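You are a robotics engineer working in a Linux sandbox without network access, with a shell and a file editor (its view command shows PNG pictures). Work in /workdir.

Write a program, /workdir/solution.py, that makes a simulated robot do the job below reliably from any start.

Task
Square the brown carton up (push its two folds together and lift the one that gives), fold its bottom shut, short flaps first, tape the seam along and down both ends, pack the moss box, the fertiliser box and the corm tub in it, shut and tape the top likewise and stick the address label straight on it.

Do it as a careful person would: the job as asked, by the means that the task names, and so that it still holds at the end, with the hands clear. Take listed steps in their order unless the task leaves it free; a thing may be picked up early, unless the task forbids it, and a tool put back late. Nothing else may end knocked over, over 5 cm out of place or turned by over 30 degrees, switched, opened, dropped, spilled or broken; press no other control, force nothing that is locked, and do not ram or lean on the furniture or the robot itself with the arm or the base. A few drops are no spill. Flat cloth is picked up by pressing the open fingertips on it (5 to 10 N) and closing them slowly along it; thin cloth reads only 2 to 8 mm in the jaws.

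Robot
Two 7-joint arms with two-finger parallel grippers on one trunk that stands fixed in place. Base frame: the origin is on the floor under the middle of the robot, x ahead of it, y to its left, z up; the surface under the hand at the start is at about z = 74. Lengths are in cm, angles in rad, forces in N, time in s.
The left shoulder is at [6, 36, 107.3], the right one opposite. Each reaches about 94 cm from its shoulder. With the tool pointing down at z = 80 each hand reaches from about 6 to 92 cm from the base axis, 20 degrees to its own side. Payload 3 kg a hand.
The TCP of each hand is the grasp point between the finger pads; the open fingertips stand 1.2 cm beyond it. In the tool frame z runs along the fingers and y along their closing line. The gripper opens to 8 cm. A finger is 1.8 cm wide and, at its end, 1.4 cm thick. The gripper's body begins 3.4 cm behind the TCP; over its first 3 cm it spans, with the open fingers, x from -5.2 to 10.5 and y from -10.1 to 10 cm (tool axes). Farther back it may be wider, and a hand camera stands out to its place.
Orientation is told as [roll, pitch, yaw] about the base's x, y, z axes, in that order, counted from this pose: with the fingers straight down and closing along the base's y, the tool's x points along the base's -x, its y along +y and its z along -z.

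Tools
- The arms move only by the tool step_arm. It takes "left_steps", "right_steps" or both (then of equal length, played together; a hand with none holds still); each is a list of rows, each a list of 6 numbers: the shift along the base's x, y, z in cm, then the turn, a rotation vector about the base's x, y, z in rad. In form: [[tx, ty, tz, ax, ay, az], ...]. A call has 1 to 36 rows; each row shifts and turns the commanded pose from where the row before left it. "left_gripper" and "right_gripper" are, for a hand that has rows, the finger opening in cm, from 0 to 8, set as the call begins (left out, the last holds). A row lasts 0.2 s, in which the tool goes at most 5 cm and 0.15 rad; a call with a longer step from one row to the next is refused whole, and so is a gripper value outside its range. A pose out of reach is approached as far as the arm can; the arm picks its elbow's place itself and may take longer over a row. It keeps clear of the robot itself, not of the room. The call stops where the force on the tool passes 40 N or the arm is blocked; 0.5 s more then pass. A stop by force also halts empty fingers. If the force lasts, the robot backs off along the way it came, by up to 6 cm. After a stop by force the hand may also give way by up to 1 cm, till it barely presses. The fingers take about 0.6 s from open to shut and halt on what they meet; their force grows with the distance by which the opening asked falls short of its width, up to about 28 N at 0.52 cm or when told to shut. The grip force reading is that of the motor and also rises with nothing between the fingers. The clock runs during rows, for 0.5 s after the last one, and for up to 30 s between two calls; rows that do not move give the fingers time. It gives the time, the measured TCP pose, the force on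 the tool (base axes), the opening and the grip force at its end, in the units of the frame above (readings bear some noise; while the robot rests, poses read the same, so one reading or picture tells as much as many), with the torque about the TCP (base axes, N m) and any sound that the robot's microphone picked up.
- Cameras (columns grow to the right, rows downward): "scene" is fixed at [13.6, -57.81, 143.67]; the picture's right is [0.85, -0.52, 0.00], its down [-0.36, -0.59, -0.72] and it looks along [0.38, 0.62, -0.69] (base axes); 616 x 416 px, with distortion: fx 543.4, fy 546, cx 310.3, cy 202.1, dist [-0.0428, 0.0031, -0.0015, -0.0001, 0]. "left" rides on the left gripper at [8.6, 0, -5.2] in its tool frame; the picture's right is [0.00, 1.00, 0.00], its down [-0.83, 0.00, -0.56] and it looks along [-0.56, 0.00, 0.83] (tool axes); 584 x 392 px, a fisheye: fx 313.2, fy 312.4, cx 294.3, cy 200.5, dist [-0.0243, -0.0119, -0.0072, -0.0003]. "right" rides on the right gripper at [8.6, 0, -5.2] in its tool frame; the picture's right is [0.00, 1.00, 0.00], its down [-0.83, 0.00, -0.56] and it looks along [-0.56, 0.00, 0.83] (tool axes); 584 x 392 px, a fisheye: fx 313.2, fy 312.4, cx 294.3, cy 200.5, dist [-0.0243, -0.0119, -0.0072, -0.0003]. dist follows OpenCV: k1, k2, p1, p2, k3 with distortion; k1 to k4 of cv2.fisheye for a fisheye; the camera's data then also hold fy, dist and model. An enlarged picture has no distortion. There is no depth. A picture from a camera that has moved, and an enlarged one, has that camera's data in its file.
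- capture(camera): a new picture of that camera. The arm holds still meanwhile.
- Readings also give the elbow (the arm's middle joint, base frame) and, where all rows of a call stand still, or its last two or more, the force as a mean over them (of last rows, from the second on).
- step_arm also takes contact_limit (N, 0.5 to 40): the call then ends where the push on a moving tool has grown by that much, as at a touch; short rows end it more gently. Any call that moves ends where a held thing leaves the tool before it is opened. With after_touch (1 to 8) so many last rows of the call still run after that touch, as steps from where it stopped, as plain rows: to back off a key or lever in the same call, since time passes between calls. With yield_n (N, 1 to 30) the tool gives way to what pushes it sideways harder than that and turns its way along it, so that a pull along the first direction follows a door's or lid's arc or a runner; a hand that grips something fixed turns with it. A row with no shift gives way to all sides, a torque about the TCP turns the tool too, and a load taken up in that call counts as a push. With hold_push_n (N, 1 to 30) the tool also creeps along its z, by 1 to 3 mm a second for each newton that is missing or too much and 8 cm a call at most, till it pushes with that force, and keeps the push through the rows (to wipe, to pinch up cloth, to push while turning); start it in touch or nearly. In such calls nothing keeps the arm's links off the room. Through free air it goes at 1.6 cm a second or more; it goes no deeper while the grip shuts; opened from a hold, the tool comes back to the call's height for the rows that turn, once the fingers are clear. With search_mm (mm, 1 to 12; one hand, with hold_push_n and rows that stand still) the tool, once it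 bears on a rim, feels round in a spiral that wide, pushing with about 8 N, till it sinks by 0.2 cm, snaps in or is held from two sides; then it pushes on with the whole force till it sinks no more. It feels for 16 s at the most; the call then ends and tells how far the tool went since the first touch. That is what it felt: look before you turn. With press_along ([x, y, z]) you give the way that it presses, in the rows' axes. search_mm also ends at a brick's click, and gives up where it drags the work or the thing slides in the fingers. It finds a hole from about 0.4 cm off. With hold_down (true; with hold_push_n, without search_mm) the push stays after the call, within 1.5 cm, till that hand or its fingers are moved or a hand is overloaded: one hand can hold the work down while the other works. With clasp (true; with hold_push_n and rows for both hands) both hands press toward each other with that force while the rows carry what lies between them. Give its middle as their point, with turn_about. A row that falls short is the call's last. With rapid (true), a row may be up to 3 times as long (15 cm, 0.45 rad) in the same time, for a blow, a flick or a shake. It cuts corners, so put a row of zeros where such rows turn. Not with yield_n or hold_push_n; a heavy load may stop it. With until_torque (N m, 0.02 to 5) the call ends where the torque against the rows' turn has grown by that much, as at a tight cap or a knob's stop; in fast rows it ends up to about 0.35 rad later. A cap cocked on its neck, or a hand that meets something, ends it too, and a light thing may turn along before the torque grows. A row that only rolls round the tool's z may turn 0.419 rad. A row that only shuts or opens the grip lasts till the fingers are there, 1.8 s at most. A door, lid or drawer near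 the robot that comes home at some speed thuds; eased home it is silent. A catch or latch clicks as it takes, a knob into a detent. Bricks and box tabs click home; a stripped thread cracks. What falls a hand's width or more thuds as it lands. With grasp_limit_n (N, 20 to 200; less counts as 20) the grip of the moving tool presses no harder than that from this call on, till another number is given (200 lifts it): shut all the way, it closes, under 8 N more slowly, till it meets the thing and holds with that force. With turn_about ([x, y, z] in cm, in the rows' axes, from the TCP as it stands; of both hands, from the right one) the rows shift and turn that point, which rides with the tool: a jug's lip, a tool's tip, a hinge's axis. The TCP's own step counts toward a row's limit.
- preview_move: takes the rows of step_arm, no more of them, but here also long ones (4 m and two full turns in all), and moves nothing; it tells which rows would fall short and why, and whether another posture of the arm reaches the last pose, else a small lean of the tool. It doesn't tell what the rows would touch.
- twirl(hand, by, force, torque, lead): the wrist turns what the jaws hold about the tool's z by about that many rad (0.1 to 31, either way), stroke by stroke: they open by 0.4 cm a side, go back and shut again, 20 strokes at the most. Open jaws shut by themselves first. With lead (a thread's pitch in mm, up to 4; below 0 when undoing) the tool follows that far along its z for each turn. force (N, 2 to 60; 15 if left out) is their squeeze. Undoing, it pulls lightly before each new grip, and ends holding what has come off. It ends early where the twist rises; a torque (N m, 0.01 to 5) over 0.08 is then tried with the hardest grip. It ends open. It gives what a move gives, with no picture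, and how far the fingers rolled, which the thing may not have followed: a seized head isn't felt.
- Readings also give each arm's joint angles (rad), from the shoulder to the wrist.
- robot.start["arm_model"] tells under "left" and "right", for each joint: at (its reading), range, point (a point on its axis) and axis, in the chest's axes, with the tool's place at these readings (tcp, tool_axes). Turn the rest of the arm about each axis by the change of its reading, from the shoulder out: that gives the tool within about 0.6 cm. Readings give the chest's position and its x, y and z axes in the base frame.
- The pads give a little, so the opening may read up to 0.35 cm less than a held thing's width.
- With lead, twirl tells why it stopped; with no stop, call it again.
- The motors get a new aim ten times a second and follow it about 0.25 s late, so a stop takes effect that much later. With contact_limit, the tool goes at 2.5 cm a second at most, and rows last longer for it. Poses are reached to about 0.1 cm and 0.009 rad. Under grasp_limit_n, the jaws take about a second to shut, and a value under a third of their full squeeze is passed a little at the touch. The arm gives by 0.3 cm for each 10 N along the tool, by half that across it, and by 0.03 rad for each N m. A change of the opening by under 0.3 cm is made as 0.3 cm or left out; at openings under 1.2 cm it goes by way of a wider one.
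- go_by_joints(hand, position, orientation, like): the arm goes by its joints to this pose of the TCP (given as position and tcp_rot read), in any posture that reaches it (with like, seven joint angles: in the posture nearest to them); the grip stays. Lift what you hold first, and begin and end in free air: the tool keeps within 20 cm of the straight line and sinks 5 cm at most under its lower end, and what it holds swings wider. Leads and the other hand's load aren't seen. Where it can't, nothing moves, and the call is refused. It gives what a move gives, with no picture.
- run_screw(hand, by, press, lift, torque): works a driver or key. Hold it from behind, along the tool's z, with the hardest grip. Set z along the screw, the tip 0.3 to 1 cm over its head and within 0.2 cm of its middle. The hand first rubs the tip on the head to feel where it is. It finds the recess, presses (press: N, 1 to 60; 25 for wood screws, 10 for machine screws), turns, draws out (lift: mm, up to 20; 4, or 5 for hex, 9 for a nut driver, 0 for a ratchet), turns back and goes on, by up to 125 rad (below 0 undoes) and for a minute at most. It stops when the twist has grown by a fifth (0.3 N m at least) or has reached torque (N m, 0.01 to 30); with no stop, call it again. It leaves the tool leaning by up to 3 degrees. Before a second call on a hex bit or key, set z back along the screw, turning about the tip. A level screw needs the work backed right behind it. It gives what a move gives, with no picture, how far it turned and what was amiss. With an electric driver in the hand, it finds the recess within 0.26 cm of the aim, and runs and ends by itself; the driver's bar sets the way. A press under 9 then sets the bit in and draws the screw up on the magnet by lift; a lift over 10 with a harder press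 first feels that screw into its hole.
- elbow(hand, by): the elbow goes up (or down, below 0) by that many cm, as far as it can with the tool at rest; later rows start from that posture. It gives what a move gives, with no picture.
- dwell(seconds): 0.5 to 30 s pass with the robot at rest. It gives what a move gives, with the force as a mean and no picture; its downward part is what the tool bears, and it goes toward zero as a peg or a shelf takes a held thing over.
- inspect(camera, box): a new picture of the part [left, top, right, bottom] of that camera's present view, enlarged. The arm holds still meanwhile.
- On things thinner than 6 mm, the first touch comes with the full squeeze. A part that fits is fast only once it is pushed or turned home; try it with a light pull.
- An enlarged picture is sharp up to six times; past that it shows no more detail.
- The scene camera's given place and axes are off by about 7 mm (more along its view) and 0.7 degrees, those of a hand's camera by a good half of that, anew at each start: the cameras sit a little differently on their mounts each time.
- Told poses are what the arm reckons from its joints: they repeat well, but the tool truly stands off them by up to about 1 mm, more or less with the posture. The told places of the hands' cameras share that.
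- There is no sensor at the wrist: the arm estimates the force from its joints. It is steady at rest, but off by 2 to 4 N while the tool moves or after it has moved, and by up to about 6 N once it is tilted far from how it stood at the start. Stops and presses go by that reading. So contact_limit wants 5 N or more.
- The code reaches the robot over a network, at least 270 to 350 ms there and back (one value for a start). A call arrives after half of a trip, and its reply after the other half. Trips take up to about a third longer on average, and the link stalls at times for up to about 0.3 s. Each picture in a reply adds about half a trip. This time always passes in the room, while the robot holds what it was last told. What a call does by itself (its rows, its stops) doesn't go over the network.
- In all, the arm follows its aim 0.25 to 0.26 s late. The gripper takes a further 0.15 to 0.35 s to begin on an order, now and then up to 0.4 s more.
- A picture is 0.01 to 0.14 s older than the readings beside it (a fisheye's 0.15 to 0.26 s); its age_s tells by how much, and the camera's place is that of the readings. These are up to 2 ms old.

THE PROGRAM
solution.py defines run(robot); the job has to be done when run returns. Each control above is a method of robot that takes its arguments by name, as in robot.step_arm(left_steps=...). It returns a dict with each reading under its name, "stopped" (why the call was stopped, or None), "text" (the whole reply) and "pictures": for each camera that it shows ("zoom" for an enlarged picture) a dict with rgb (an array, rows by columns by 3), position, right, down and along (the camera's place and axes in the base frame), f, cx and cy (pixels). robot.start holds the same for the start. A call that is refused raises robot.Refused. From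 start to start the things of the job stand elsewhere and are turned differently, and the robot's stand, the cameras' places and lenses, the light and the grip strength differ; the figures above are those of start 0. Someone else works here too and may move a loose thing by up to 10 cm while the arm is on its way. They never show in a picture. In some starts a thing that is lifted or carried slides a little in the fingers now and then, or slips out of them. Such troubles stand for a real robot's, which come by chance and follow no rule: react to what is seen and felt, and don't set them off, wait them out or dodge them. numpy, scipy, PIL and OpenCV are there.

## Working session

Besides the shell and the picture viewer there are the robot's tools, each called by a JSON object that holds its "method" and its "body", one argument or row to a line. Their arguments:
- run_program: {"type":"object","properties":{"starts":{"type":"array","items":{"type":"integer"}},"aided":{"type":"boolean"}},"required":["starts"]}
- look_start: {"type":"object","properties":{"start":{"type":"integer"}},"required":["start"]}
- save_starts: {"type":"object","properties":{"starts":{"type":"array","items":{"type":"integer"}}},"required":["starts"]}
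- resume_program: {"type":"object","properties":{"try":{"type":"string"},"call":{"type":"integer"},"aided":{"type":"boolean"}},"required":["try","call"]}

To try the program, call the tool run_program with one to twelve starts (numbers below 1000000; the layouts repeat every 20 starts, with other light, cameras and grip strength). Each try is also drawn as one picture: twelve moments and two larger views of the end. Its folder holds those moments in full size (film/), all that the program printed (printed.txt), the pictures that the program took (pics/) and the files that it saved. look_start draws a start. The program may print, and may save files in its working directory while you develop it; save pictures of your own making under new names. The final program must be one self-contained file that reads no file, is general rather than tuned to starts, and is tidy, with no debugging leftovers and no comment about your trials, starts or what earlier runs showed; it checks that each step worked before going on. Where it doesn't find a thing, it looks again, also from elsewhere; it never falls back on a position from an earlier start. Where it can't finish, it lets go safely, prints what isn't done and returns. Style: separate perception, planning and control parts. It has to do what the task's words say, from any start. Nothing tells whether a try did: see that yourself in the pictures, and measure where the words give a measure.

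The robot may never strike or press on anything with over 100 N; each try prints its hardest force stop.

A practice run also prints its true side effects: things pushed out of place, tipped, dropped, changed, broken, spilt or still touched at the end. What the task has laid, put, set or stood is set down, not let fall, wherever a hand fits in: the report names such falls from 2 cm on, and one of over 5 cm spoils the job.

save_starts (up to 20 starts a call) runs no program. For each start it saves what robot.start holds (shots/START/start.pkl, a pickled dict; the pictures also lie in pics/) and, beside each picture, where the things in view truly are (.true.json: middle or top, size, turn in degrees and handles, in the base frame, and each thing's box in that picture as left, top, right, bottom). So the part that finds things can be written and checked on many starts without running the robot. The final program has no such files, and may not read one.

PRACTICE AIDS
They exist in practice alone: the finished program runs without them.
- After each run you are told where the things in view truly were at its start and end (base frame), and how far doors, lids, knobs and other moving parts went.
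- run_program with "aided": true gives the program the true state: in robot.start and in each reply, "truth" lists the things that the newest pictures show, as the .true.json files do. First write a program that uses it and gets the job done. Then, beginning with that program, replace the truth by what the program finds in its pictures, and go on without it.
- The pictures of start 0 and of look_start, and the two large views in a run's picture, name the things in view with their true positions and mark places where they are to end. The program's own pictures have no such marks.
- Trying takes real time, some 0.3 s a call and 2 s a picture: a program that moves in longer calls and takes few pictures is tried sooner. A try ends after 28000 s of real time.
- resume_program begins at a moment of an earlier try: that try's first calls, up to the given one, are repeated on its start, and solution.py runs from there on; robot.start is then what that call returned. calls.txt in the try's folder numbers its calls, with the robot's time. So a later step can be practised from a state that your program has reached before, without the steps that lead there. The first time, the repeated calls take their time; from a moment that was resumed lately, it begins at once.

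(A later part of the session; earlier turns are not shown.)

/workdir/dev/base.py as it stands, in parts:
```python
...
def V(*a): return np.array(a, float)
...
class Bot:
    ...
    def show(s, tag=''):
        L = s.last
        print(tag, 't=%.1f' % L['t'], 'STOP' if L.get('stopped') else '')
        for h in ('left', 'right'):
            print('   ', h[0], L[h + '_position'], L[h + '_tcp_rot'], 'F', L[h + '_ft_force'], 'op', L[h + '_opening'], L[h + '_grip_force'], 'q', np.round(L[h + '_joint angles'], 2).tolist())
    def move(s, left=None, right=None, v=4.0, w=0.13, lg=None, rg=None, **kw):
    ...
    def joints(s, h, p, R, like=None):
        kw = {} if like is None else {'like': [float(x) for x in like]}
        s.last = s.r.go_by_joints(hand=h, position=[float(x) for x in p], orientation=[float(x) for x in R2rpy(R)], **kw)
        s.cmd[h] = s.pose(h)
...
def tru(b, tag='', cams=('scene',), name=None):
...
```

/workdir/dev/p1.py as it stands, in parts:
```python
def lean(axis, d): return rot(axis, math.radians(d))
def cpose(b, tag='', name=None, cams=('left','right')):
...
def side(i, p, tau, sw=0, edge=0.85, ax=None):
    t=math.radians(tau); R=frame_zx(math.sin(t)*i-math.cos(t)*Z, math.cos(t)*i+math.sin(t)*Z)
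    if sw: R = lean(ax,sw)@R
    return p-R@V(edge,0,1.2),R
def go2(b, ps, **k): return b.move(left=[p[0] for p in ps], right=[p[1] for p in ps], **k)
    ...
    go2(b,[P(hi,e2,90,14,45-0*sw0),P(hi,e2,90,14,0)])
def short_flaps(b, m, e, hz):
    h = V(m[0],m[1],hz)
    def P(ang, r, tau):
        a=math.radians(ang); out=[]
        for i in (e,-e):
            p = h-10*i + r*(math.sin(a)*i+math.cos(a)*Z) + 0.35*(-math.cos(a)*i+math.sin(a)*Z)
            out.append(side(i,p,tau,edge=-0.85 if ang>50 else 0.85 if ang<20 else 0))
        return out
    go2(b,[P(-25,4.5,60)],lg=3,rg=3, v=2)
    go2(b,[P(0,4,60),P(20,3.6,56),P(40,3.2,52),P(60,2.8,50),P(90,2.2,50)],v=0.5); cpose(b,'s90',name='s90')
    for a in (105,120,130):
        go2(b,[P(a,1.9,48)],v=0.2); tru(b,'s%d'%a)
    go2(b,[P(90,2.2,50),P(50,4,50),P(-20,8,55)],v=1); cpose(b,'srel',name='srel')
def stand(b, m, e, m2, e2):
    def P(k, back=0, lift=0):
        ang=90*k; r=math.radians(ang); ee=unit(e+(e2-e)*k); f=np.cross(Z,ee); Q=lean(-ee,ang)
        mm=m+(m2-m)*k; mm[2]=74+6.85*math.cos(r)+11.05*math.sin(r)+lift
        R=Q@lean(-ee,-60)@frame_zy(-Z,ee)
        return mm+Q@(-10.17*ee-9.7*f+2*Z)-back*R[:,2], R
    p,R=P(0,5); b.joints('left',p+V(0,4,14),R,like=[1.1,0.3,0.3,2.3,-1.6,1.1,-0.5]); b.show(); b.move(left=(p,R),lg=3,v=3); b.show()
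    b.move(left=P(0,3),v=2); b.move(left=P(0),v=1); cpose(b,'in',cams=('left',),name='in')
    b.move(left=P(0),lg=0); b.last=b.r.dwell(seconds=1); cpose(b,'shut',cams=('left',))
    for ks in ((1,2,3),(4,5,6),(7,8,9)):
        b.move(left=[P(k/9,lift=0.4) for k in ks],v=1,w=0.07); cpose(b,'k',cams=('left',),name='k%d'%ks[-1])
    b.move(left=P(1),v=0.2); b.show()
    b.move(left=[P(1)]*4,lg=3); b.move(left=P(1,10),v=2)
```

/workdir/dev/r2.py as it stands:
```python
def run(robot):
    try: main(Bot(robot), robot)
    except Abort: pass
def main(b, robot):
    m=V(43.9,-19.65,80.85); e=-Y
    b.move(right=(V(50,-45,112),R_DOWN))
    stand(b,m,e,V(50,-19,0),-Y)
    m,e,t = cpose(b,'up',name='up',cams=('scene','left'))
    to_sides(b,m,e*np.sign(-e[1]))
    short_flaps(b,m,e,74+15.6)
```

{"method": "resume_program", "body": {
  "try": "014_start16",
  "call": 30,
  "aided": true
}}

```text
start 16: the program ran to its end; ended at 119 s after 35 calls; force stops 0; side effects: none; picture: runs/017_start16/film.png
truly, at the start (base frame, cm): brown carton middle [46.3, -8.7, 74.2], turned -107.0 degrees; moss box middle [50.7, 20.8, 76.0], turned -178.0 degrees; brown carton inside top [42.5, -7.5, 80.8], turned -107.0 degrees; fertiliser box middle [50.4, 8.2, 75.5], turned 41.0 degrees; corm tub middle [40.1, 19.6, 76.6], turned 119.0 degrees; address label middle [63.3, 18.0, 81.5], turned -85.0 degrees; brown carton back top flap middle [50.1, -23.4, 75.0], turned to 0.0 degrees (shut 90.0, open 0.0); brown carton right top flap middle [48.7, -26.6, 74.4], turned to -0.0 degrees (shut 90.0, open 0.0); brown carton back wall middle [42.6, -21.1, 75.0], turned to 178.0 degrees (shut 90.0, open 0.0); label feeder middle [67.2, 18.3, 77.7], turned -85.0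 degrees; brown carton front top flap middle [53.9, -11.0, 74.2], turned to 0.0 degrees (shut 90.0, open 0.0); brown carton right wall middle [41.5, -24.5, 74.4], turned to 2.0 degrees (shut 90.0, open 0.0); brown carton left top flap middle [54.5, -7.5, 74.8], turned to 0.0 degrees (shut 90.0, open 0.0); green tape gun middle [51.8, -42.9, 76.9], turned 2.0 degrees; brown carton left wall middle [47.3, -5.3, 74.8], turned to 2.0 degrees (shut 90.0, open 0.0); brown carton back bottom flap middle [35.0, -18.8, 75.0], turned to 0.0 degrees (shut 90.0, open 0.0)
truly, at the end (base frame, cm): brown carton middle [45.3, -20.4, 85.1], turned -78.0 degrees; moss box middle [50.7, 20.8, 76.0], turned -178.0 degrees; brown carton inside top [51.9, -19.0, 89.1], turned -78.0 degrees; fertiliser box middle [56.1, 6.1, 75.5], turned 39.0 degrees; corm tub middle [40.1, 19.6, 76.6], turned 119.0 degrees; address label middle [63.3, 18.0, 81.5], turned -85.0 degrees; brown carton right bottom flap middle [53.5, -26.4, 91.2], turned to 54.9 degrees (shut 90.0, open 0.0); brown carton left bottom flap middle [50.4, -11.8, 91.3], turned to 53.8 degrees (shut 90.0, open 0.0); brown carton right wall middle [54.0, -29.1, 85.1], turned to 89.0 degrees (shut 90.0, open 0.0); brown carton left wall middle [49.9, -9.1, 85.1], turned to 89.0 degrees (shut 90.0, open 0.0); brown carton back bottom flap middle [58.5, -17.9, 93.0], turned to 0.0 degrees (shut 90.0, open 0.0); brown carton front bottom flap middle [45.4, -20.4, 93.0], turned to 0.2 degrees (shut 90.0, open 0.0); brown carton right top flap middle [54.0, -29.1, 77.7], turned to -0.0 degrees (shut 90.0, open 0.0); brown carton back wall middle [58.5, -17.9, 85.1], turned to 91.0 degrees (shut 90.0, open 0.0); brown carton left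 top flap middle [49.9, -9.1, 77.7], turned to 0.0 degrees (shut 90.0, open 0.0); green tape gun middle [51.8, -42.9, 76.9], turned 2.0 degrees
truly, parts that move: brown carton back top flap turns from 90 (shut) to 0 (open) degrees: 0 at the start, 0 to 0.2 on the way, 0.2 at the end; brown carton right top flap turns from 90 (shut) to 0 (open) degrees: -0 at the start, -0 to -0 on the way, -0 at the end; brown carton back wall turns from 90 (shut) to 0 (open) degrees: 178 at the start, 89 to 178 on the way, 91 at the end; brown carton front top flap turns from 90 (shut) to 0 (open) degrees: 0 at the start, 0 to 0.8 on the way, 0.8 at the end; brown carton right wall turns from 90 (shut) to 0 (open) degrees: 2 at the start, 2 to 91 on the way, 89 at the end; brown carton left top flap turns from 90 (shut) to 0 (open) degrees: 0 at the start, 0 to 0 on the way, 0 at the end; brown carton left wall turns from 90 (shut) to 0 (open) degrees: 2 at the start, 2 to 91 on the way, 89 at the end; brown carton back bottom flap turns from 90 (shut) to 0 (open) degrees: 0 at the start, 0 to 0 on the way, 0 at the end
```

```bash
cd /workdir; ./lg
```

```text
 t=64.9 
    l [29.85, -5.44, 99.37] [-0.003, 1.044, -3.141] F [-0.1, -0.6, -0.3] op 3.0 0.0 q [0.98, -0.09, 0.34, 2.54, -1.37, 0.99, -0.81]
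    r [50.07, -45.0, 111.92] [0.0, 0.0, -0.002] F [0.2, -1.0, 0.4] op 3.0 0.1 q [-0.72, -0.37, 0.47, 2.3, 0.18, 1.19, -0.35]
 t=66.8 
    l [29.81, -9.5, 85.38] [0.009, 1.051, -3.137] F [-1.5, -1.4, 0.3] op 3.0 0.0 q [1.01, 0.38, 0.34, 2.35, -1.61, 1.11, -0.49]
    r [50.07, -44.99, 111.92] [0.0, 0.0, -0.002] F [0.7, -1.0, 1.6] op 3.0 0.0 q [-0.72, -0.37, 0.47, 2.3, 0.18, 1.19, -0.35]
## in C[43.9, -19.3, 74.2] y-90.0 t0 BW=93.5 LW=86.5 RW=86.5  FL [-1.4, -1.2, 0.0] FR [0.3, -0.5, 0.3]
   m [ 43.9  -19.65  80.85] e [ 0. -1.  0.] t [ 1. -0. -0.]
## shut C[44.0, -19.7, 74.2] y-90.0 t0 BW=89.9 LW=90.1 RW=90.1  FL [-1.6, -1.7, -0.2] FR [0.4, -0.7, 0.2]
   m [ 43.95 -19.7   80.9 ] e [ 0. -1.  0.] t [ 1. -0. -0.]
## k C[42.8, -19.5, 79.9] y-89.0 t30 BW=89 LBF=-1.8 LW=91 RW=91  FL [-0.9, -1.8, -3.0] FR [0.4, -0.5, 0.8]
   m [ 46.15 -19.45  85.7 ] e [ 0.02 -1.   -0.03] t [ 0.87  0.03 -0.49]
## k C[42.8, -19.1, 83.9] y-86.0 t60 BW=92.7 LBF=-2.7 LW=87.3 RW=87.3  FL [-0.3, -1.6, -2.0] FR [0.3, -1.0, -0.1]
   m [ 48.65 -19.1   87.2 ] e [ 0.06 -1.   -0.02] t [ 0.5   0.05 -0.86]
## k C[45.3, -19.0, 85.3] y-79.0 t90 BW=101 LW=79 RW=79  FL [-2.5, 0.9, -0.5] FR [1.1, -1.6, 0.3]
   m [ 52.  -18.9  85.3] e [ 0.19 -0.98 -0.01] t [-0.    0.01 -1.  ]
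 t=85.9 
    l [52.05, -8.95, 94.85] [0.003, -0.522, 3.14] F [-1.6, 1.7, 2.8] op 0.33 22.9 q [0.35, 0.72, 0.44, 1.39, 0.06, 1.48, -2.41]
    r [50.06, -44.98, 111.9] [0.0, 0.0, -0.002] F [1.1, -0.8, 1.1] op 3.0 0.0 q [-0.72, -0.37, 0.47, 2.3, 0.18, 1.19, -0.35]
## up C[45.3, -19.0, 85.1] y-79.0 t90 BW=101 LW=79 RW=79  FL [0.2, 1.3, -1.9] FR [2.0, -1.0, 0.7]
   m [ 52.  -19.   85.1] e [ 0.19 -0.98  0.  ] t [-0. -0. -1.]
## s90 C[45.3, -20.3, 85.1] y-79.0 t90 BW=90.5 LBF=70.1 LW=89.5 RBF=72.1 RW=89.5  FL [1.8, -1.4, 9.2] FR [-0.1, 1.2, 10.4]
   m [ 51.9  -19.05  85.1 ] e [ 0.2  -0.98 -0.  ] t [-0. -0. -1.]
## s105 C[45.3, -20.3, 85.1] y-79.0 t90 BW=90.5 LBF=78.1 LW=89.5 RBF=82.6 RW=89.5  FL [0.9, -3.9, 8.2] FR [2.1, 3.7, 10.8]
## s120 C[45.3, -20.3, 85.1] y-79.0 t90 BW=90.5 LBF=92.1 LW=89.5 RBF=93.3 RW=89.5  FL [0.7, -1.1, 6.6] FR [2.2, 1.0, 10.1]
## s130 C[45.3, -20.3, 85.1] y-79.0 t90 BW=90.5 LBF=101.8 LW=89.5 RBF=102.9 RW=89.5  FL [0.4, -2.6, 6.7] FR [1.6, 1.7, 9.0]
## srel C[45.3, -20.4, 85.1] y-78.0 t90 BW=91 LBF=53.8 LW=89 RBF=54.9 RW=89  FL [0.4, -2.3, -1.9] FR [2.4, -0.4, -1.1]
   m [ 51.95 -19.1   85.1 ] e [ 0.2  -0.98 -0.  ] t [-0. -0. -1.]
```

```bash
cd /workdir
python3 - <<'E'
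s=open('dev/p1.py').read()
i=s.index('def short_flaps'); j=s.index('def stand')
s=s[:i]+'''def flap_pose(h, i, half, ang, r, tau, shift=0):
    a=math.radians(ang); t=math.radians(tau)
    p = h-half*i + r*(math.sin(a)*i+math.cos(a)*Z) + 0.35*(-math.cos(a)*i+math.sin(a)*Z) + shift*np.cross(Z,i)
    return side(i,p,tau,edge=-0.85 if ang>90-tau else 0.85)
def short_flaps(b, m, e, a0=-25):
    h = m+4.2*Z
    P = lambda *a: [flap_pose(h,i,10,*a) for i in (e,-e)]
    go2(b,[P(a0,4.5,60)],lg=4,rg=4, v=2)
    go2(b,[P(0,4,60),P(20,3.8,56),P(40,3.4,52),P(60,3,50),P(90,2.5,48),P(120,2.3,46)],v=0.5); tru(b,'s120',cams=('left',))
    for a in (130,138,146):
        go2(b,[P(a,2.3,44)],v=0.15); tru(b,'s%d'%a,cams=('left','right'))
    go2(b,[P(90,2.5,48),P(40,5,50),P(-10,11,55)],v=1.5)
def long_flaps(b, m, e, a0=-25):
    h = m+4.55*Z; f=np.cross(Z,e)
    go2(b,[[side(lean(Z,a)@i,h+11*Z-12*lean(Z,a)@i,55) for i in (e,-e)] for a in (0,30,60,90)],lg=7,rg=7); b.show()
    P = lambda *a: [flap_pose(h,i,6.5,*a,shift=1.5) for i in (f,-f)]
    go2(b,[P(a0,5,55)],v=2)
    go2(b,[P(0,5,55),P(20,4.6,55),P(40,4,55),P(60,3.4,55),P(80,3,55)],v=0.5); tru(b,'l80',cams=('left','right'))
    go2(b,[P(92,3,55)],v=0.2); tru(b,'l92',cams=('left','right','scene'),name='l92')
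    go2(b,[P(60,3.4,55),P(20,5,55),P(-10,12,55)],v=1.5)
'''+s[j:]
s=s.replace("""    for ks in ((1,2,3),(4,5,6),(7,8,9)):
        b.move(left=[P(k/9,lift=0.4) for k in ks],v=1,w=0.07); cpose(b,'k',cams=('left',),name='k%d'%ks[-1])
    b.move(left=P(1),v=0.2); b.show()""","""    b.move(left=[P(k/9,lift=min(3,k)) for k in range(1,10)],v=1.5,w=0.08); cpose(b,'k',cams=('left',))
    b.move(left=P(1,lift=0.6),v=1); b.move(left=P(1,lift=0.05),v=0.2)""").replace("b.move(left=P(0),v=1); cpose(b,'in',cams=('left',),name='in')","b.move(left=P(0),v=1)").replace("; cpose(b,'shut',cams=('left',))","").replace("-.5]); b.show(); b.move(left=(p,R),lg=3,v=3); b.show()","-.5]); b.move(left=(p,R),lg=3,v=3)").replace("-0.5]); b.show(); b.move(left=(p,R),lg=3,v=3); b.show()","-0.5]); b.move(left=(p,R),lg=3,v=3)")
open('dev/p1.py','w').write(s)
s=open('dev/r2.py').read()
s=s.replace("short_flaps(b,m,e,74+15.6)","short_flaps(b,m,e)\n    m,e,t=cpose(b,'srel')\n    long_flaps(b,m,e)\n    m,e,t=cpose(b,'lrel',name='lrel')")
open('dev/r2.py','w').write(s)
E
./mk dev/base.py dev/p1.py dev/r2.py
```

```text
(no output)
```

{"method": "resume_program", "body": {
  "try": "014_start16",
  "call": 30,
  "aided": true
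}}

```text
start 16: the program ran to its end; ended at 125 s after 36 calls; force stops 0; side effects: none; picture: runs/018_start16/film.png
truly, at the start (base frame, cm): brown carton middle [46.3, -8.7, 74.2], turned -107.0 degrees; moss box middle [50.7, 20.8, 76.0], turned -178.0 degrees; brown carton inside top [42.5, -7.5, 80.8], turned -107.0 degrees; fertiliser box middle [50.4, 8.2, 75.5], turned 41.0 degrees; corm tub middle [40.1, 19.6, 76.6], turned 119.0 degrees; address label middle [63.3, 18.0, 81.5], turned -85.0 degrees; brown carton back top flap middle [50.1, -23.4, 75.0], turned to 0.0 degrees (shut 90.0, open 0.0); brown carton right top flap middle [48.7, -26.6, 74.4], turned to -0.0 degrees (shut 90.0, open 0.0); brown carton back wall middle [42.6, -21.1, 75.0], turned to 178.0 degrees (shut 90.0, open 0.0); label feeder middle [67.2, 18.3, 77.7], turned -85.0 degrees; brown carton front top flap middle [53.9, -11.0, 74.2], turned to 0.0 degrees (shut 90.0, open 0.0); brown carton right wall middle [41.5, -24.5, 74.4], turned to 2.0 degrees (shut 90.0, open 0.0); brown carton left top flap middle [54.5, -7.5, 74.8], turned to 0.0 degrees (shut 90.0, open 0.0); green tape gun middle [51.8, -42.9, 76.9], turned 2.0 degrees; brown carton left wall middle [47.3, -5.3, 74.8], turned to 2.0 degrees (shut 90.0, open 0.0); brown carton back bottom flap middle [35.0, -18.8, 75.0], turned to 0.0 degrees (shut 90.0, open 0.0)
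truly, at the end (base frame, cm): brown carton middle [42.9, -19.6, 85.1], turned -84.0 degrees; moss box middle [50.7, 20.8, 76.0], turned -178.0 degrees; brown carton inside top [49.5, -18.9, 89.1], turned -84.0 degrees; fertiliser box middle [56.1, 6.1, 75.5], turned 39.0 degrees; corm tub middle [40.1, 19.6, 76.6], turned 119.0 degrees; address label middle [63.3, 18.0, 81.5], turned -85.0 degrees; brown carton front bottom flap middle [42.8, -19.6, 93.0], turned to -1.2 degrees (shut 90.0, open 0.0); brown carton back bottom flap middle [56.2, -18.9, 93.0], turned to -0.1 degrees (shut 90.0, open 0.0); brown carton left bottom flap middle [48.7, -12.3, 90.1], turned to 76.3 degrees (shut 90.0, open 0.0); brown carton right bottom flap middle [50.4, -26.1, 89.7], turned to 83.4 degrees (shut 90.0, open 0.0); brown carton back wall middle [56.2, -18.9, 85.1], turned to 93.0 degrees (shut 90.0, open 0.0); brown carton right wall middle [50.6, -29.4, 85.1], turned to 87.0 degrees (shut 90.0, open 0.0); brown carton left wall middle [48.5, -9.1, 85.1], turned to 87.0 degrees (shut 90.0, open 0.0); brown carton front top flap middle [42.9, -19.6, 77.3], turned to 0.7 degrees (shut 90.0, open 0.0); brown carton back top flap middle [56.2, -18.9, 77.3], turned to 0.2 degrees (shut 90.0, open 0.0); brown carton right top flap middle [50.5, -29.4, 77.7], turned to -0.0 degrees (shut 90.0, open 0.0)
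truly, parts that move: brown carton back top flap turns from 90 (shut) to 0 (open) degrees: 0 at the start, 0 to 0.5 on the way, 0.2 at the end; brown carton right top flap turns from 90 (shut) to 0 (open) degrees: -0 at the start, -0 to -0 on the way, -0 at the end; brown carton back wall turns from 90 (shut) to 0 (open) degrees: 178 at the start, 89.8 to 178 on the way, 93 at the end; brown carton front top flap turns from 90 (shut) to 0 (open) degrees: 0 at the start, 0 to 0.7 on the way, 0.7 at the end; brown carton right wall turns from 90 (shut) to 0 (open) degrees: 2 at the start, 2 to 90.2 on the way, 87 at the end; brown carton left top flap turns from 90 (shut) to 0 (open) degrees: 0 at the start, 0 to 0 on the way, 0 at the end; brown carton left wall turns from 90 (shut) to 0 (open) degrees: 2 at the start, 2 to 90.2 on the way, 87 at the end; brown carton back bottom flap turns from 90 (shut) to 0 (open) degrees: 0 at the start, -0.1 to 0 on the way, -0.1 at the end
```

```bash
cd /workdir; ./lg
```

```text
## k C[43.8, -18.9, 87.2] y-87.0 t90 BW=92.5 LBF=-4.5 LW=87.5 RW=87.5  FL [-0.9, -0.7, -1.0] FR [1.5, -0.6, 1.3]
   m [ 50.5  -18.8   87.25] e [ 0.05 -1.   -0.08] t [-0.    0.08 -1.  ]
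## up C[43.9, -19.2, 85.1] y-87.0 t90 BW=93.1 LW=86.9 RW=86.9  FL [-0.7, 0.0, -1.1] FR [2.0, -0.1, 1.3]
   m [ 50.6  -19.15  85.1 ] e [ 0.06 -1.    0.  ] t [-0. -0. -1.]
## s120 C[43.9, -19.6, 85.1] y-85.0 t90 BW=91.3 LBF=105.9 LW=88.7 RBF=107.2 RW=88.7  FL [-1.0, 1.8, 8.3] FR [1.7, -4.8, 11.9]
## s130 C[43.9, -19.6, 85.1] y-85.0 t90 BW=91.3 LBF=114.7 LW=88.7 RBF=118.2 RW=88.7  FL [-0.7, 3.2, 9.7] FR [2.4, -4.7, 9.2]
## s138 C[43.9, -19.6, 85.1] y-85.0 t90 BW=91.3 LBF=125.6 LW=88.7 RBF=127 RW=88.7  FL [0.1, -2.1, 5.4] FR [1.4, -1.0, 7.0]
## s146 C[43.9, -19.6, 85.1] y-85.0 t90 BW=91.3 LBF=133.6 LW=88.7 RBF=133.3 RW=88.7  FL [-0.6, -2.9, 4.1] FR [1.2, 2.5, 6.2]
## srel C[42.9, -19.6, 85.1] y-84.0 t90 BW=93 FBF=-1.2 LBF=76.3 LW=87 RBF=83.4 RW=87  FL [0.9, -1.1, -1.7] FR [2.3, -0.7, 1.2]
   m [ 49.55 -19.25  85.1 ] e [ 0.1  -0.99 -0.  ] t [-0. -0. -1.]
stopped: stopped in row 14 (left hand): the arm was blocked (arm near the other arm); the commanded pose is now the measured one
 t=122.6 STOP
    l [36.99, -15.43, 100.68] [0.009, 0.96, 2.868] F [0.2, -2.6, 0.1] op 7.03 0.1 q [2.11, 0.71, -0.92, 1.83, 2.44, -0.49, 1.74]
    r [62.03, -22.98, 100.62] [0.011, 0.955, -0.278] F [1.1, -2.7, 1.6] op 7.0 0.1 q [0.07, 0.78, 0.04, 1.14, 0.35, 2.12, 0.43]
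## stop C[42.9, -19.6, 85.1] y-84.0 t90 BW=93 FBF=-1.2 LBF=76.3 LW=87 RBF=83.4 RW=87  FL [0.2, -2.6, 0.1] FR [1.1, -2.7, 1.6]
```

```bash
cd /workdir; grep -n "go_by\|capture" $(./last)/calls.txt | sed -n 1,40p | tr '\n' ';' | cut -c1-900; cat > dev/r2.py <<'E'
def run(robot):
    try: main(Bot(robot), robot)
    except Abort: pass
def main(b, robot):
    m,e,t = cpose(b,'up')
    h = m+4.2*Z
    P = lambda *a: [flap_pose(h,i,10,*a) for i in (e,-e)]
    def out(): go2(b,[P(100,2.3,44),[(p-5*R[:,2]+2*Z,R) for p,R in P(100,2.3,44)]],v=0.5)
    go2(b,[P(-25,4.5,60)],lg=4,rg=4, v=2)
    go2(b,[P(0,4,60),P(20,3.6,56),P(40,3,52),P(60,2.7,50),P(90,2.4,48),P(120,2.3,46)],v=0.5)
    for a,dw in ((146,0),(152,0),(152,5),(152,20)):
        go2(b,[P(120,2.3,45)],v=0.5); go2(b,[P(a,2.3,44)],v=0.15)
        if dw: b.last=robot.dwell(seconds=dw)
        tru(b,'s%d'%a,cams=('left','right')); out(); tru(b,'rest',cams=('left','right'))
        go2(b,[P(80,2.4,46)],v=1)
    out(); b.last=robot.dwell(seconds=20); tru(b,'rest',cams=('left','right'),name='r')
E
./mk dev/base.py dev/p1.py dev/r2.py; cat $(./last)/calls.txt | sed -n 28,50p | tr '\n' ';'
```

```text
7:7 13.8 s capture;8:8 14.4 s capture;15:15 26.2 s capture;17:17 30.5 s capture;19:19 33.8 s capture;21:21 36.0 s capture;24:24 44.6 s capture;26:26 48.6 s capture;28:28 52.9 s capture;30:30 56.4 s capture;32:32 64.9 s go_by_joints;39:39 79.6 s capture;44:44 87.2 s capture;45:45 87.8 s capture;46:46 93.9 s go_by_joints;47:47 96.6 s go_by_joints;50:50 104.7 s capture;52:52 106.8 s capture;53:53 107.4 s capture;55:55 109.5 s capture;56:56 110.1 s capture;58:58 112.2 s capture;59:59 112.8 s capture;61:61 116.2 s capture;62:62 116.8 s capture;64:64 123.0 s capture;65:65 123.6 s capture;66:66 124.1 s capture;
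28 52.9 s capture;29 56.0 s step_arm;30 56.4 s capture;31 60.1 s step_arm;32 64.9 s go_by_joints;33 66.8 s step_arm;34 67.9 s step_arm;35 69.4 s step_arm;36 70.8 s step_arm;37 72.7 s dwell;38 79.2 s step_arm;39 79.6 s capture;40 81.4 s step_arm;41 82.8 s step_arm;42 84.9 s step_arm;43 86.8 s step_arm;44 87.2 s capture;45 87.8 s capture;46 93.9 s go_by_joints;47 96.6 s go_by_joints;48 99.3 s step_arm;49 104.3 s step_arm;50 104.7 s capture;
```

{"method": "resume_program", "body": {
  "try": "018_start16",
  "call": 47,
  "aided": true
}}

```text
start 16: the program ran to its end; ended at 212 s after 42 calls; force stops 0; side effects: none; picture: runs/019_start16/film.png
truly, at the start (base frame, cm): brown carton middle [46.3, -8.7, 74.2], turned -107.0 degrees; moss box middle [50.7, 20.8, 76.0], turned -178.0 degrees; brown carton inside top [42.5, -7.5, 80.8], turned -107.0 degrees; fertiliser box middle [50.4, 8.2, 75.5], turned 41.0 degrees; corm tub middle [40.1, 19.6, 76.6], turned 119.0 degrees; address label middle [63.3, 18.0, 81.5], turned -85.0 degrees; brown carton back top flap middle [50.1, -23.4, 75.0], turned to 0.0 degrees (shut 90.0, open 0.0); brown carton right top flap middle [48.7, -26.6, 74.4], turned to -0.0 degrees (shut 90.0, open 0.0); brown carton back wall middle [42.6, -21.1, 75.0], turned to 178.0 degrees (shut 90.0, open 0.0); label feeder middle [67.2, 18.3, 77.7], turned -85.0 degrees; brown carton front top flap middle [53.9, -11.0, 74.2], turned to 0.0 degrees (shut 90.0, open 0.0); brown carton right wall middle [41.5, -24.5, 74.4], turned to 2.0 degrees (shut 90.0, open 0.0); brown carton left top flap middle [54.5, -7.5, 74.8], turned to 0.0 degrees (shut 90.0, open 0.0); green tape gun middle [51.8, -42.9, 76.9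], turned 2.0 degrees; brown carton left wall middle [47.3, -5.3, 74.8], turned to 2.0 degrees (shut 90.0, open 0.0); brown carton back bottom flap middle [35.0, -18.8, 75.0], turned to 0.0 degrees (shut 90.0, open 0.0)
truly, at the end (base frame, cm): brown carton middle [42.5, -19.7, 85.1], turned -84.0 degrees; moss box middle [50.7, 20.8, 76.0], turned -178.0 degrees; brown carton inside top [49.1, -19.0, 89.1], turned -84.0 degrees; fertiliser box middle [56.1, 6.1, 75.5], turned 39.0 degrees; corm tub middle [40.1, 19.6, 76.6], turned 119.0 degrees; address label middle [63.3, 18.0, 81.5], turned -85.0 degrees; brown carton right bottom flap middle [50.1, -26.2, 89.8], turned to 81.0 degrees (shut 90.0, open 0.0); brown carton left bottom flap middle [48.3, -12.4, 89.8], turned to 80.9 degrees (shut 90.0, open 0.0); brown carton right wall middle [50.3, -29.4, 85.1], turned to 87.0 degrees (shut 90.0, open 0.0); brown carton left wall middle [48.1, -9.2, 85.1], turned to 87.0 degrees (shut 90.0, open 0.0); brown carton back bottom flap middle [55.9, -18.9, 93.0], turned to -0.7 degrees (shut 90.0, open 0.0); brown carton front bottom flap middle [42.5, -19.7, 93.0], turned to 0.1 degrees (shut 90.0, open 0.0); brown carton back wall middle [55.9, -18.9, 85.1], turned to 93.0 degrees (shut 90.0, open 0.0); brown carton right top flap middle [50.2, -29.4, 77.7], turned to -0.0 degrees (shut 90.0, open 0.0); brown carton left top flap middle [48.1, -9.2, 77.7], turned to -0.0 degrees (shut 90.0, open 0.0); brown carton back top flap middle [55.8, -18.9, 77.3], turned to 0.5 degrees (shut 90.0, open 0.0)
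truly, parts that move: brown carton back top flap turns from 90 (shut) to 0 (open) degrees: 0 at the start, -0.1 to 0.5 on the way, 0.5 at the end; brown carton right top flap turns from 90 (shut) to 0 (open) degrees: -0 at the start, -0 to -0 on the way, -0 at the end; brown carton back wall turns from 90 (shut) to 0 (open) degrees: 178 at the start, 89.8 to 178 on the way, 93 at the end; brown carton front top flap turns from 90 (shut) to 0 (open) degrees: 0 at the start, 0 to 0.9 on the way, 0.4 at the end; brown carton right wall turns from 90 (shut) to 0 (open) degrees: 2 at the start, 2 to 90.2 on the way, 87 at the end; brown carton left top flap turns from 90 (shut) to 0 (open) degrees: 0 at the start, 0 to 0 on the way, -0 at the end; brown carton left wall turns from 90 (shut) to 0 (open) degrees: 2 at the start, 2 to 90.2 on the way, 87 at the end; brown carton back bottom flap turns from 90 (shut) to 0 (open) degrees: 0 at the start, -0.7 to 0 on the way, -0.7 at the end
```

```bash
cd /workdir; ./lg 2 1 r_left r_right
```

```text
## up C[43.9, -19.2, 85.1] y-87.0 t90 BW=93.1 LW=86.9 RW=86.9  FL [0.8, -0.1, -0.6] FR [2.7, -0.7, 0.9]
   m [ 50.6  -19.15  85.1 ] e [ 0.06 -1.   -0.  ] t [-0. -0. -1.]
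## s146 C[44.1, -19.7, 85.1] y-85.0 t90 BW=91.4 LBF=132.5 LW=88.6 RBF=132 RW=88.6  FL [-0.6, -4.2, 4.7] FR [1.6, 1.2, 4.4]
## rest C[43.9, -19.6, 85.1] y-84.0 t90 BW=92.4 LBF=72 LW=87.6 RBF=72.1 RW=87.6  FL [0.1, -1.4, -2.1] FR [1.4, 0.0, -0.5]
## s152 C[44.0, -19.6, 85.1] y-84.0 t90 BW=92.6 LBF=134.3 LW=87.4 RBF=134.4 RW=87.4  FL [1.4, -6.5, 5.4] FR [0.3, 6.3, 10.8]
## rest C[43.1, -19.7, 85.1] y-84.0 t90 BW=93 LBF=77.3 LW=87 RBF=77.6 RW=87  FL [0.1, -0.7, -1.2] FR [1.8, 0.8, 0.1]
## s152 C[43.1, -19.7, 85.1] y-84.0 t90 BW=92.9 LBF=134.2 LW=87.1 RBF=134.5 RW=87.1  FL [1.6, -4.9, 5.6] FR [0.5, 5.0, 9.6]
## rest C[42.6, -19.7, 85.1] y-84.0 t90 BW=93 LBF=80.7 LW=87 RBF=80.9 RW=87  FL [0.3, 0.0, -2.0] FR [3.3, 0.0, -1.2]
## s152 C[42.6, -19.7, 85.1] y-84.0 t90 BW=92.9 LBF=134.3 LW=87.1 RBF=134.4 RW=87.1  FL [0.6, -6.3, 4.7] FR [1.4, 6.4, 9.2]
## rest C[42.4, -19.6, 85.1] y-84.0 t90 BW=93 LBF=80.9 LW=87 RBF=81 RW=87  FL [0.5, -1.2, -1.4] FR [2.1, 0.0, -1.0]
## rest C[42.5, -19.7, 85.1] y-84.0 t90 BW=93 LBF=80.9 LW=87 RBF=81 RW=87  FL [1.0, -0.9, -2.0] FR [1.2, -0.7, -0.6]
```

View /tmp/a.png

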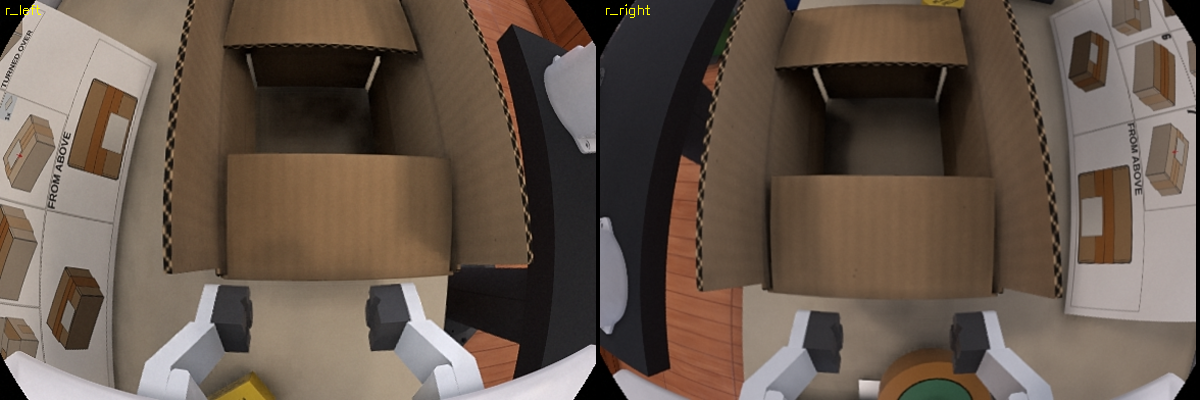

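```bash
cd /workdir
python3 - <<'E'
s=open('dev/p1.py').read()
i=s.index('def short_flaps'); j=s.index('def stand')
s=s[:i]+'''def short_flaps(b, m, e, a0=-25):
    h = m+4.2*Z
    P = lambda *a: [flap_pose(h,i,10,*a) for i in (e,-e)]
    go2(b,[P(a0,4.5,60)],lg=4,rg=4, v=2)
    go2(b,[P(0,4,60),P(20,3.6,56),P(40,3,52),P(60,2.7,50),P(90,2.4,48),P(120,2.3,46)],v=0.5)
    go2(b,[P(150,2.3,44)],v=0.15); b.last=b.r.dwell(seconds=8)
    go2(b,[P(100,2.3,44),[(p-5*R[:,2]+2*Z,R) for p,R in P(100,2.3,44)]],v=0.5)
    go2(b,[[side(i,h-18*i+18*Z,50) for i in (e,-e)]])
def spin(P): return P[0], P[1]@np.diag([-1.,-1,1])
def long_flaps(b, m, e, a0=-25):
    h = m+4.55*Z; f=np.cross(Z,e)
    P = lambda a,r: [flap_pose(h,f,6.5,a,r,55,shift=1.5), spin(flap_pose(h,-f,6.5,a,r,20,shift=1.5))]
    l,r = P(a0,5)
    b.joints('right',r[0]+V(2,-8,14),r[1],like=[0.2,0.3,0,1.8,0,1.5,-3.0])
    b.joints('left',l[0]+V(-3,4,12),l[1],like=[1.0,0.1,0.3,2.4,-1.4,1.0,-0.8]); b.show()
    go2(b,[[(l[0]+5*Z,l[1]),(r[0]+5*Z,r[1])],P(a0,5)],v=2,lg=7,rg=7)
    go2(b,[P(0,5),P(15,4.7)],v=0.5)
    for a,r in ((25,4.5),(35,4.2),(50,3.8),(80,3),(95,3)):
        go2(b,[P(a,r)],v=0.3); tru(b,'l%d'%a,cams=('left',))
    b.last=b.r.dwell(seconds=6); tru(b,'l92',cams=('left','right','scene'),name='l92')
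    go2(b,[P(60,3.4),P(20,5),P(-10,12)],v=1)
'''+s[j:]
open('dev/p1.py','w').write(s)
E
cat > dev/r2.py <<'E'
def run(robot):
    try: main(Bot(robot), robot)
    except Abort: pass
def main(b, robot):
    m,e,t = cpose(b,'up')
    short_flaps(b,m,e)
    m,e,t = cpose(b,'srel')
    long_flaps(b,m,e)
    m,e,t = cpose(b,'lrel',name='lrel')
E
./mk dev/base.py dev/p1.py dev/r2.py
```

```text
(no output)
```

{"method": "resume_program", "body": {
  "try": "018_start16",
  "call": 47,
  "aided": true
}}

```text
start 16: the program ran to its end; ended at 166 s after 31 calls; force stops 0; side effects: none; picture: runs/020_start16/film.png
truly, at the start (base frame, cm): brown carton middle [46.3, -8.7, 74.2], turned -107.0 degrees; moss box middle [50.7, 20.8, 76.0], turned -178.0 degrees; brown carton inside top [42.5, -7.5, 80.8], turned -107.0 degrees; fertiliser box middle [50.4, 8.2, 75.5], turned 41.0 degrees; corm tub middle [40.1, 19.6, 76.6], turned 119.0 degrees; address label middle [63.3, 18.0, 81.5], turned -85.0 degrees; brown carton back top flap middle [50.1, -23.4, 75.0], turned to 0.0 degrees (shut 90.0, open 0.0); brown carton right top flap middle [48.7, -26.6, 74.4], turned to -0.0 degrees (shut 90.0, open 0.0); brown carton back wall middle [42.6, -21.1, 75.0], turned to 178.0 degrees (shut 90.0, open 0.0); label feeder middle [67.2, 18.3, 77.7], turned -85.0 degrees; brown carton front top flap middle [53.9, -11.0, 74.2], turned to 0.0 degrees (shut 90.0, open 0.0); brown carton right wall middle [41.5, -24.5, 74.4], turned to 2.0 degrees (shut 90.0, open 0.0); brown carton left top flap middle [54.5, -7.5, 74.8], turned to 0.0 degrees (shut 90.0, open 0.0); green tape gun middle [51.8, -42.9, 76.9], turned 2.0 degrees; brown carton left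 wall middle [47.3, -5.3, 74.8], turned to 2.0 degrees (shut 90.0, open 0.0); brown carton back bottom flap middle [35.0, -18.8, 75.0], turned to 0.0 degrees (shut 90.0, open 0.0)
truly, at the end (base frame, cm): brown carton middle [45.1, -19.6, 85.1], turned -84.0 degrees; moss box middle [50.7, 20.8, 76.0], turned -178.0 degrees; fertiliser box middle [56.1, 6.1, 75.5], turned 39.0 degrees; corm tub middle [40.1, 19.6, 76.6], turned 119.0 degrees; address label middle [63.3, 18.0, 81.5], turned -85.0 degrees; brown carton back bottom flap middle [55.8, -18.6, 91.8], turned to 50.8 degrees (shut 90.0, open 0.0); brown carton front bottom flap middle [47.5, -19.3, 91.9], turned to 47.8 degrees (shut 90.0, open 0.0); brown carton right bottom flap middle [52.5, -25.8, 89.5], turned to 87.3 degrees (shut 90.0, open 0.0); brown carton back wall middle [58.4, -18.4, 85.1], turned to 91.0 degrees (shut 90.0, open 0.0); brown carton left bottom flap middle [51.0, -12.1, 89.5], turned to 87.0 degrees (shut 90.0, open 0.0); brown carton right wall middle [52.8, -29.1, 85.1], turned to 89.0 degrees (shut 90.0, open 0.0); brown carton front top flap middle [45.1, -19.6, 77.3], turned to -0.1 degrees (shut 90.0, open 0.0); brown carton back top flap middle [58.3, -18.4, 77.3], turned to 1.8 degrees (shut 90.0, open 0.0); brown carton right top flap middle [52.8, -29.1, 77.7], turned to -0.0 degrees (shut 90.0, open 0.0); carton leaflet middle [80.7, -12.3, 87.3], turned -92.0 degrees; green tape gun middle [51.8, -42.9, 76.9], turned 2.0 degrees
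truly, parts that move: brown carton back top flap turns from 90 (shut) to 0 (open) degrees: 0 at the start, -0.4 to 3.2 on the way, 1.8 at the end; brown carton right top flap turns from 90 (shut) to 0 (open) degrees: -0 at the start, -0 to -0 on the way, -0 at the end; brown carton back wall turns from 90 (shut) to 0 (open) degrees: 178 at the start, 90.1 to 178 on the way, 91 at the end; brown carton front top flap turns from 90 (shut) to 0 (open) degrees: 0 at the start, -0.1 to 3.4 on the way, -0.1 at the end; brown carton right wall turns from 90 (shut) to 0 (open) degrees: 2 at the start, 2 to 89.9 on the way, 89 at the end; brown carton left top flap turns from 90 (shut) to 0 (open) degrees: 0 at the start, 0 to 0 on the way, 0 at the end; brown carton left wall turns from 90 (shut) to 0 (open) degrees: 2 at the start, 2 to 89.9 on the way, 89 at the end; brown carton back bottom flap turns from 90 (shut) to 0 (open) degrees: 0 at the start, 0 to 87.6 on the way, 50.8 at the end
```

```bash
cd /workdir; ./lg
```

```text
## up C[43.9, -19.2, 85.1] y-87.0 t90 BW=93.1 LW=86.9 RW=86.9  FL [0.8, -0.1, -0.6] FR [2.7, -0.7, 0.9]
   m [ 50.6  -19.15  85.1 ] e [ 0.06 -1.   -0.  ] t [-0. -0. -1.]
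## srel C[43.7, -19.6, 85.1] y-84.0 t90 BW=92.6 LBF=80.5 LW=87.4 RBF=80.2 RW=87.4  FL [0.7, -0.5, -1.0] FR [0.9, 0.0, -1.6]
   m [ 50.35 -19.2   85.1 ] e [ 0.1  -0.99 -0.  ] t [-0. -0. -1.]
 t=135.0 
    l [36.82, -14.78, 106.0] [-0.007, 0.96, -3.042] F [0.1, -0.2, -0.4] op 4.04 0.1 q [0.75, 0.12, 0.51, 2.11, -1.21, 1.1, -1.09]
    r [62.57, -27.66, 108.84] [-0.002, -0.351, -3.04] F [0.3, -0.6, 2.0] op 4.0 0.0 q [0.04, 0.29, 0.12, 1.59, -0.01, 1.61, -3.08]
## l25 C[43.7, -19.7, 85.1] y-85.0 t90 BBF=20 BW=90.2 FBF=19.3 LBF=80.6 LW=89.8 RBF=80.9 RW=89.8  FL [-9.1, -4.2, 3.1] FR [8.8, -1.3, 3.9]
## l35 C[43.6, -19.7, 85.1] y-85.0 t90 BBF=22.7 BW=90.1 FBF=22.6 FTF=1.3 LBF=81.3 LW=89.9 RBF=81.4 RW=89.9  FL [-17.0, -2.2, 7.9] FR [19.0, 0.7, 8.0]
## l50 C[44.6, -19.5, 85.7] y-85.0 t92 BBF=55.8 BTF=3.2 BW=90.8 FBF=32.6 LBF=86.5 LW=89.2 RBF=87.5 RW=89.2  FL [-10.9, -3.3, 1.1] FR [9.1, -1.2, 3.0]
## l80 C[44.5, -19.5, 85.1] y-85.0 t90 BBF=73.9 BTF=1.8 BW=90.8 FBF=59.9 FTF=3 LBF=88.3 LW=89.2 RBF=88.7 RW=89.2  FL [-5.3, -4.4, 13.3] FR [5.9, -0.7, 7.0]
## l95 C[44.4, -19.5, 85.1] y-85.0 t90 BBF=86.8 BTF=1.4 BW=90.8 FBF=78.8 FTF=3.4 LBF=89.4 LW=89.2 RBF=89.4 RW=89.2  FL [-1.0, -5.5, 12.4] FR [2.6, -1.5, 9.0]
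## l92 C[44.4, -19.5, 85.1] y-85.0 t90 BBF=87.6 BTF=1.3 BW=90.8 FBF=83.3 FTF=3.4 LBF=89.4 LW=89.2 RBF=89.5 RW=89.2  FL [-2.5, -2.5, 9.8] FR [2.5, -1.6, 7.9]
## lrel C[45.1, -19.6, 85.1] y-84.0 t90 BBF=50.8 BTF=1.8 BW=91 FBF=47.8 LBF=87 RBF=87.3 RW=89  FL [0.6, -0.1, -1.7] FR [0.5, -1.7, 1.6]
   m [ 51.75 -19.    85.1 ] e [ 0.1  -0.99  0.  ] t [-0. -0. -1.]
```

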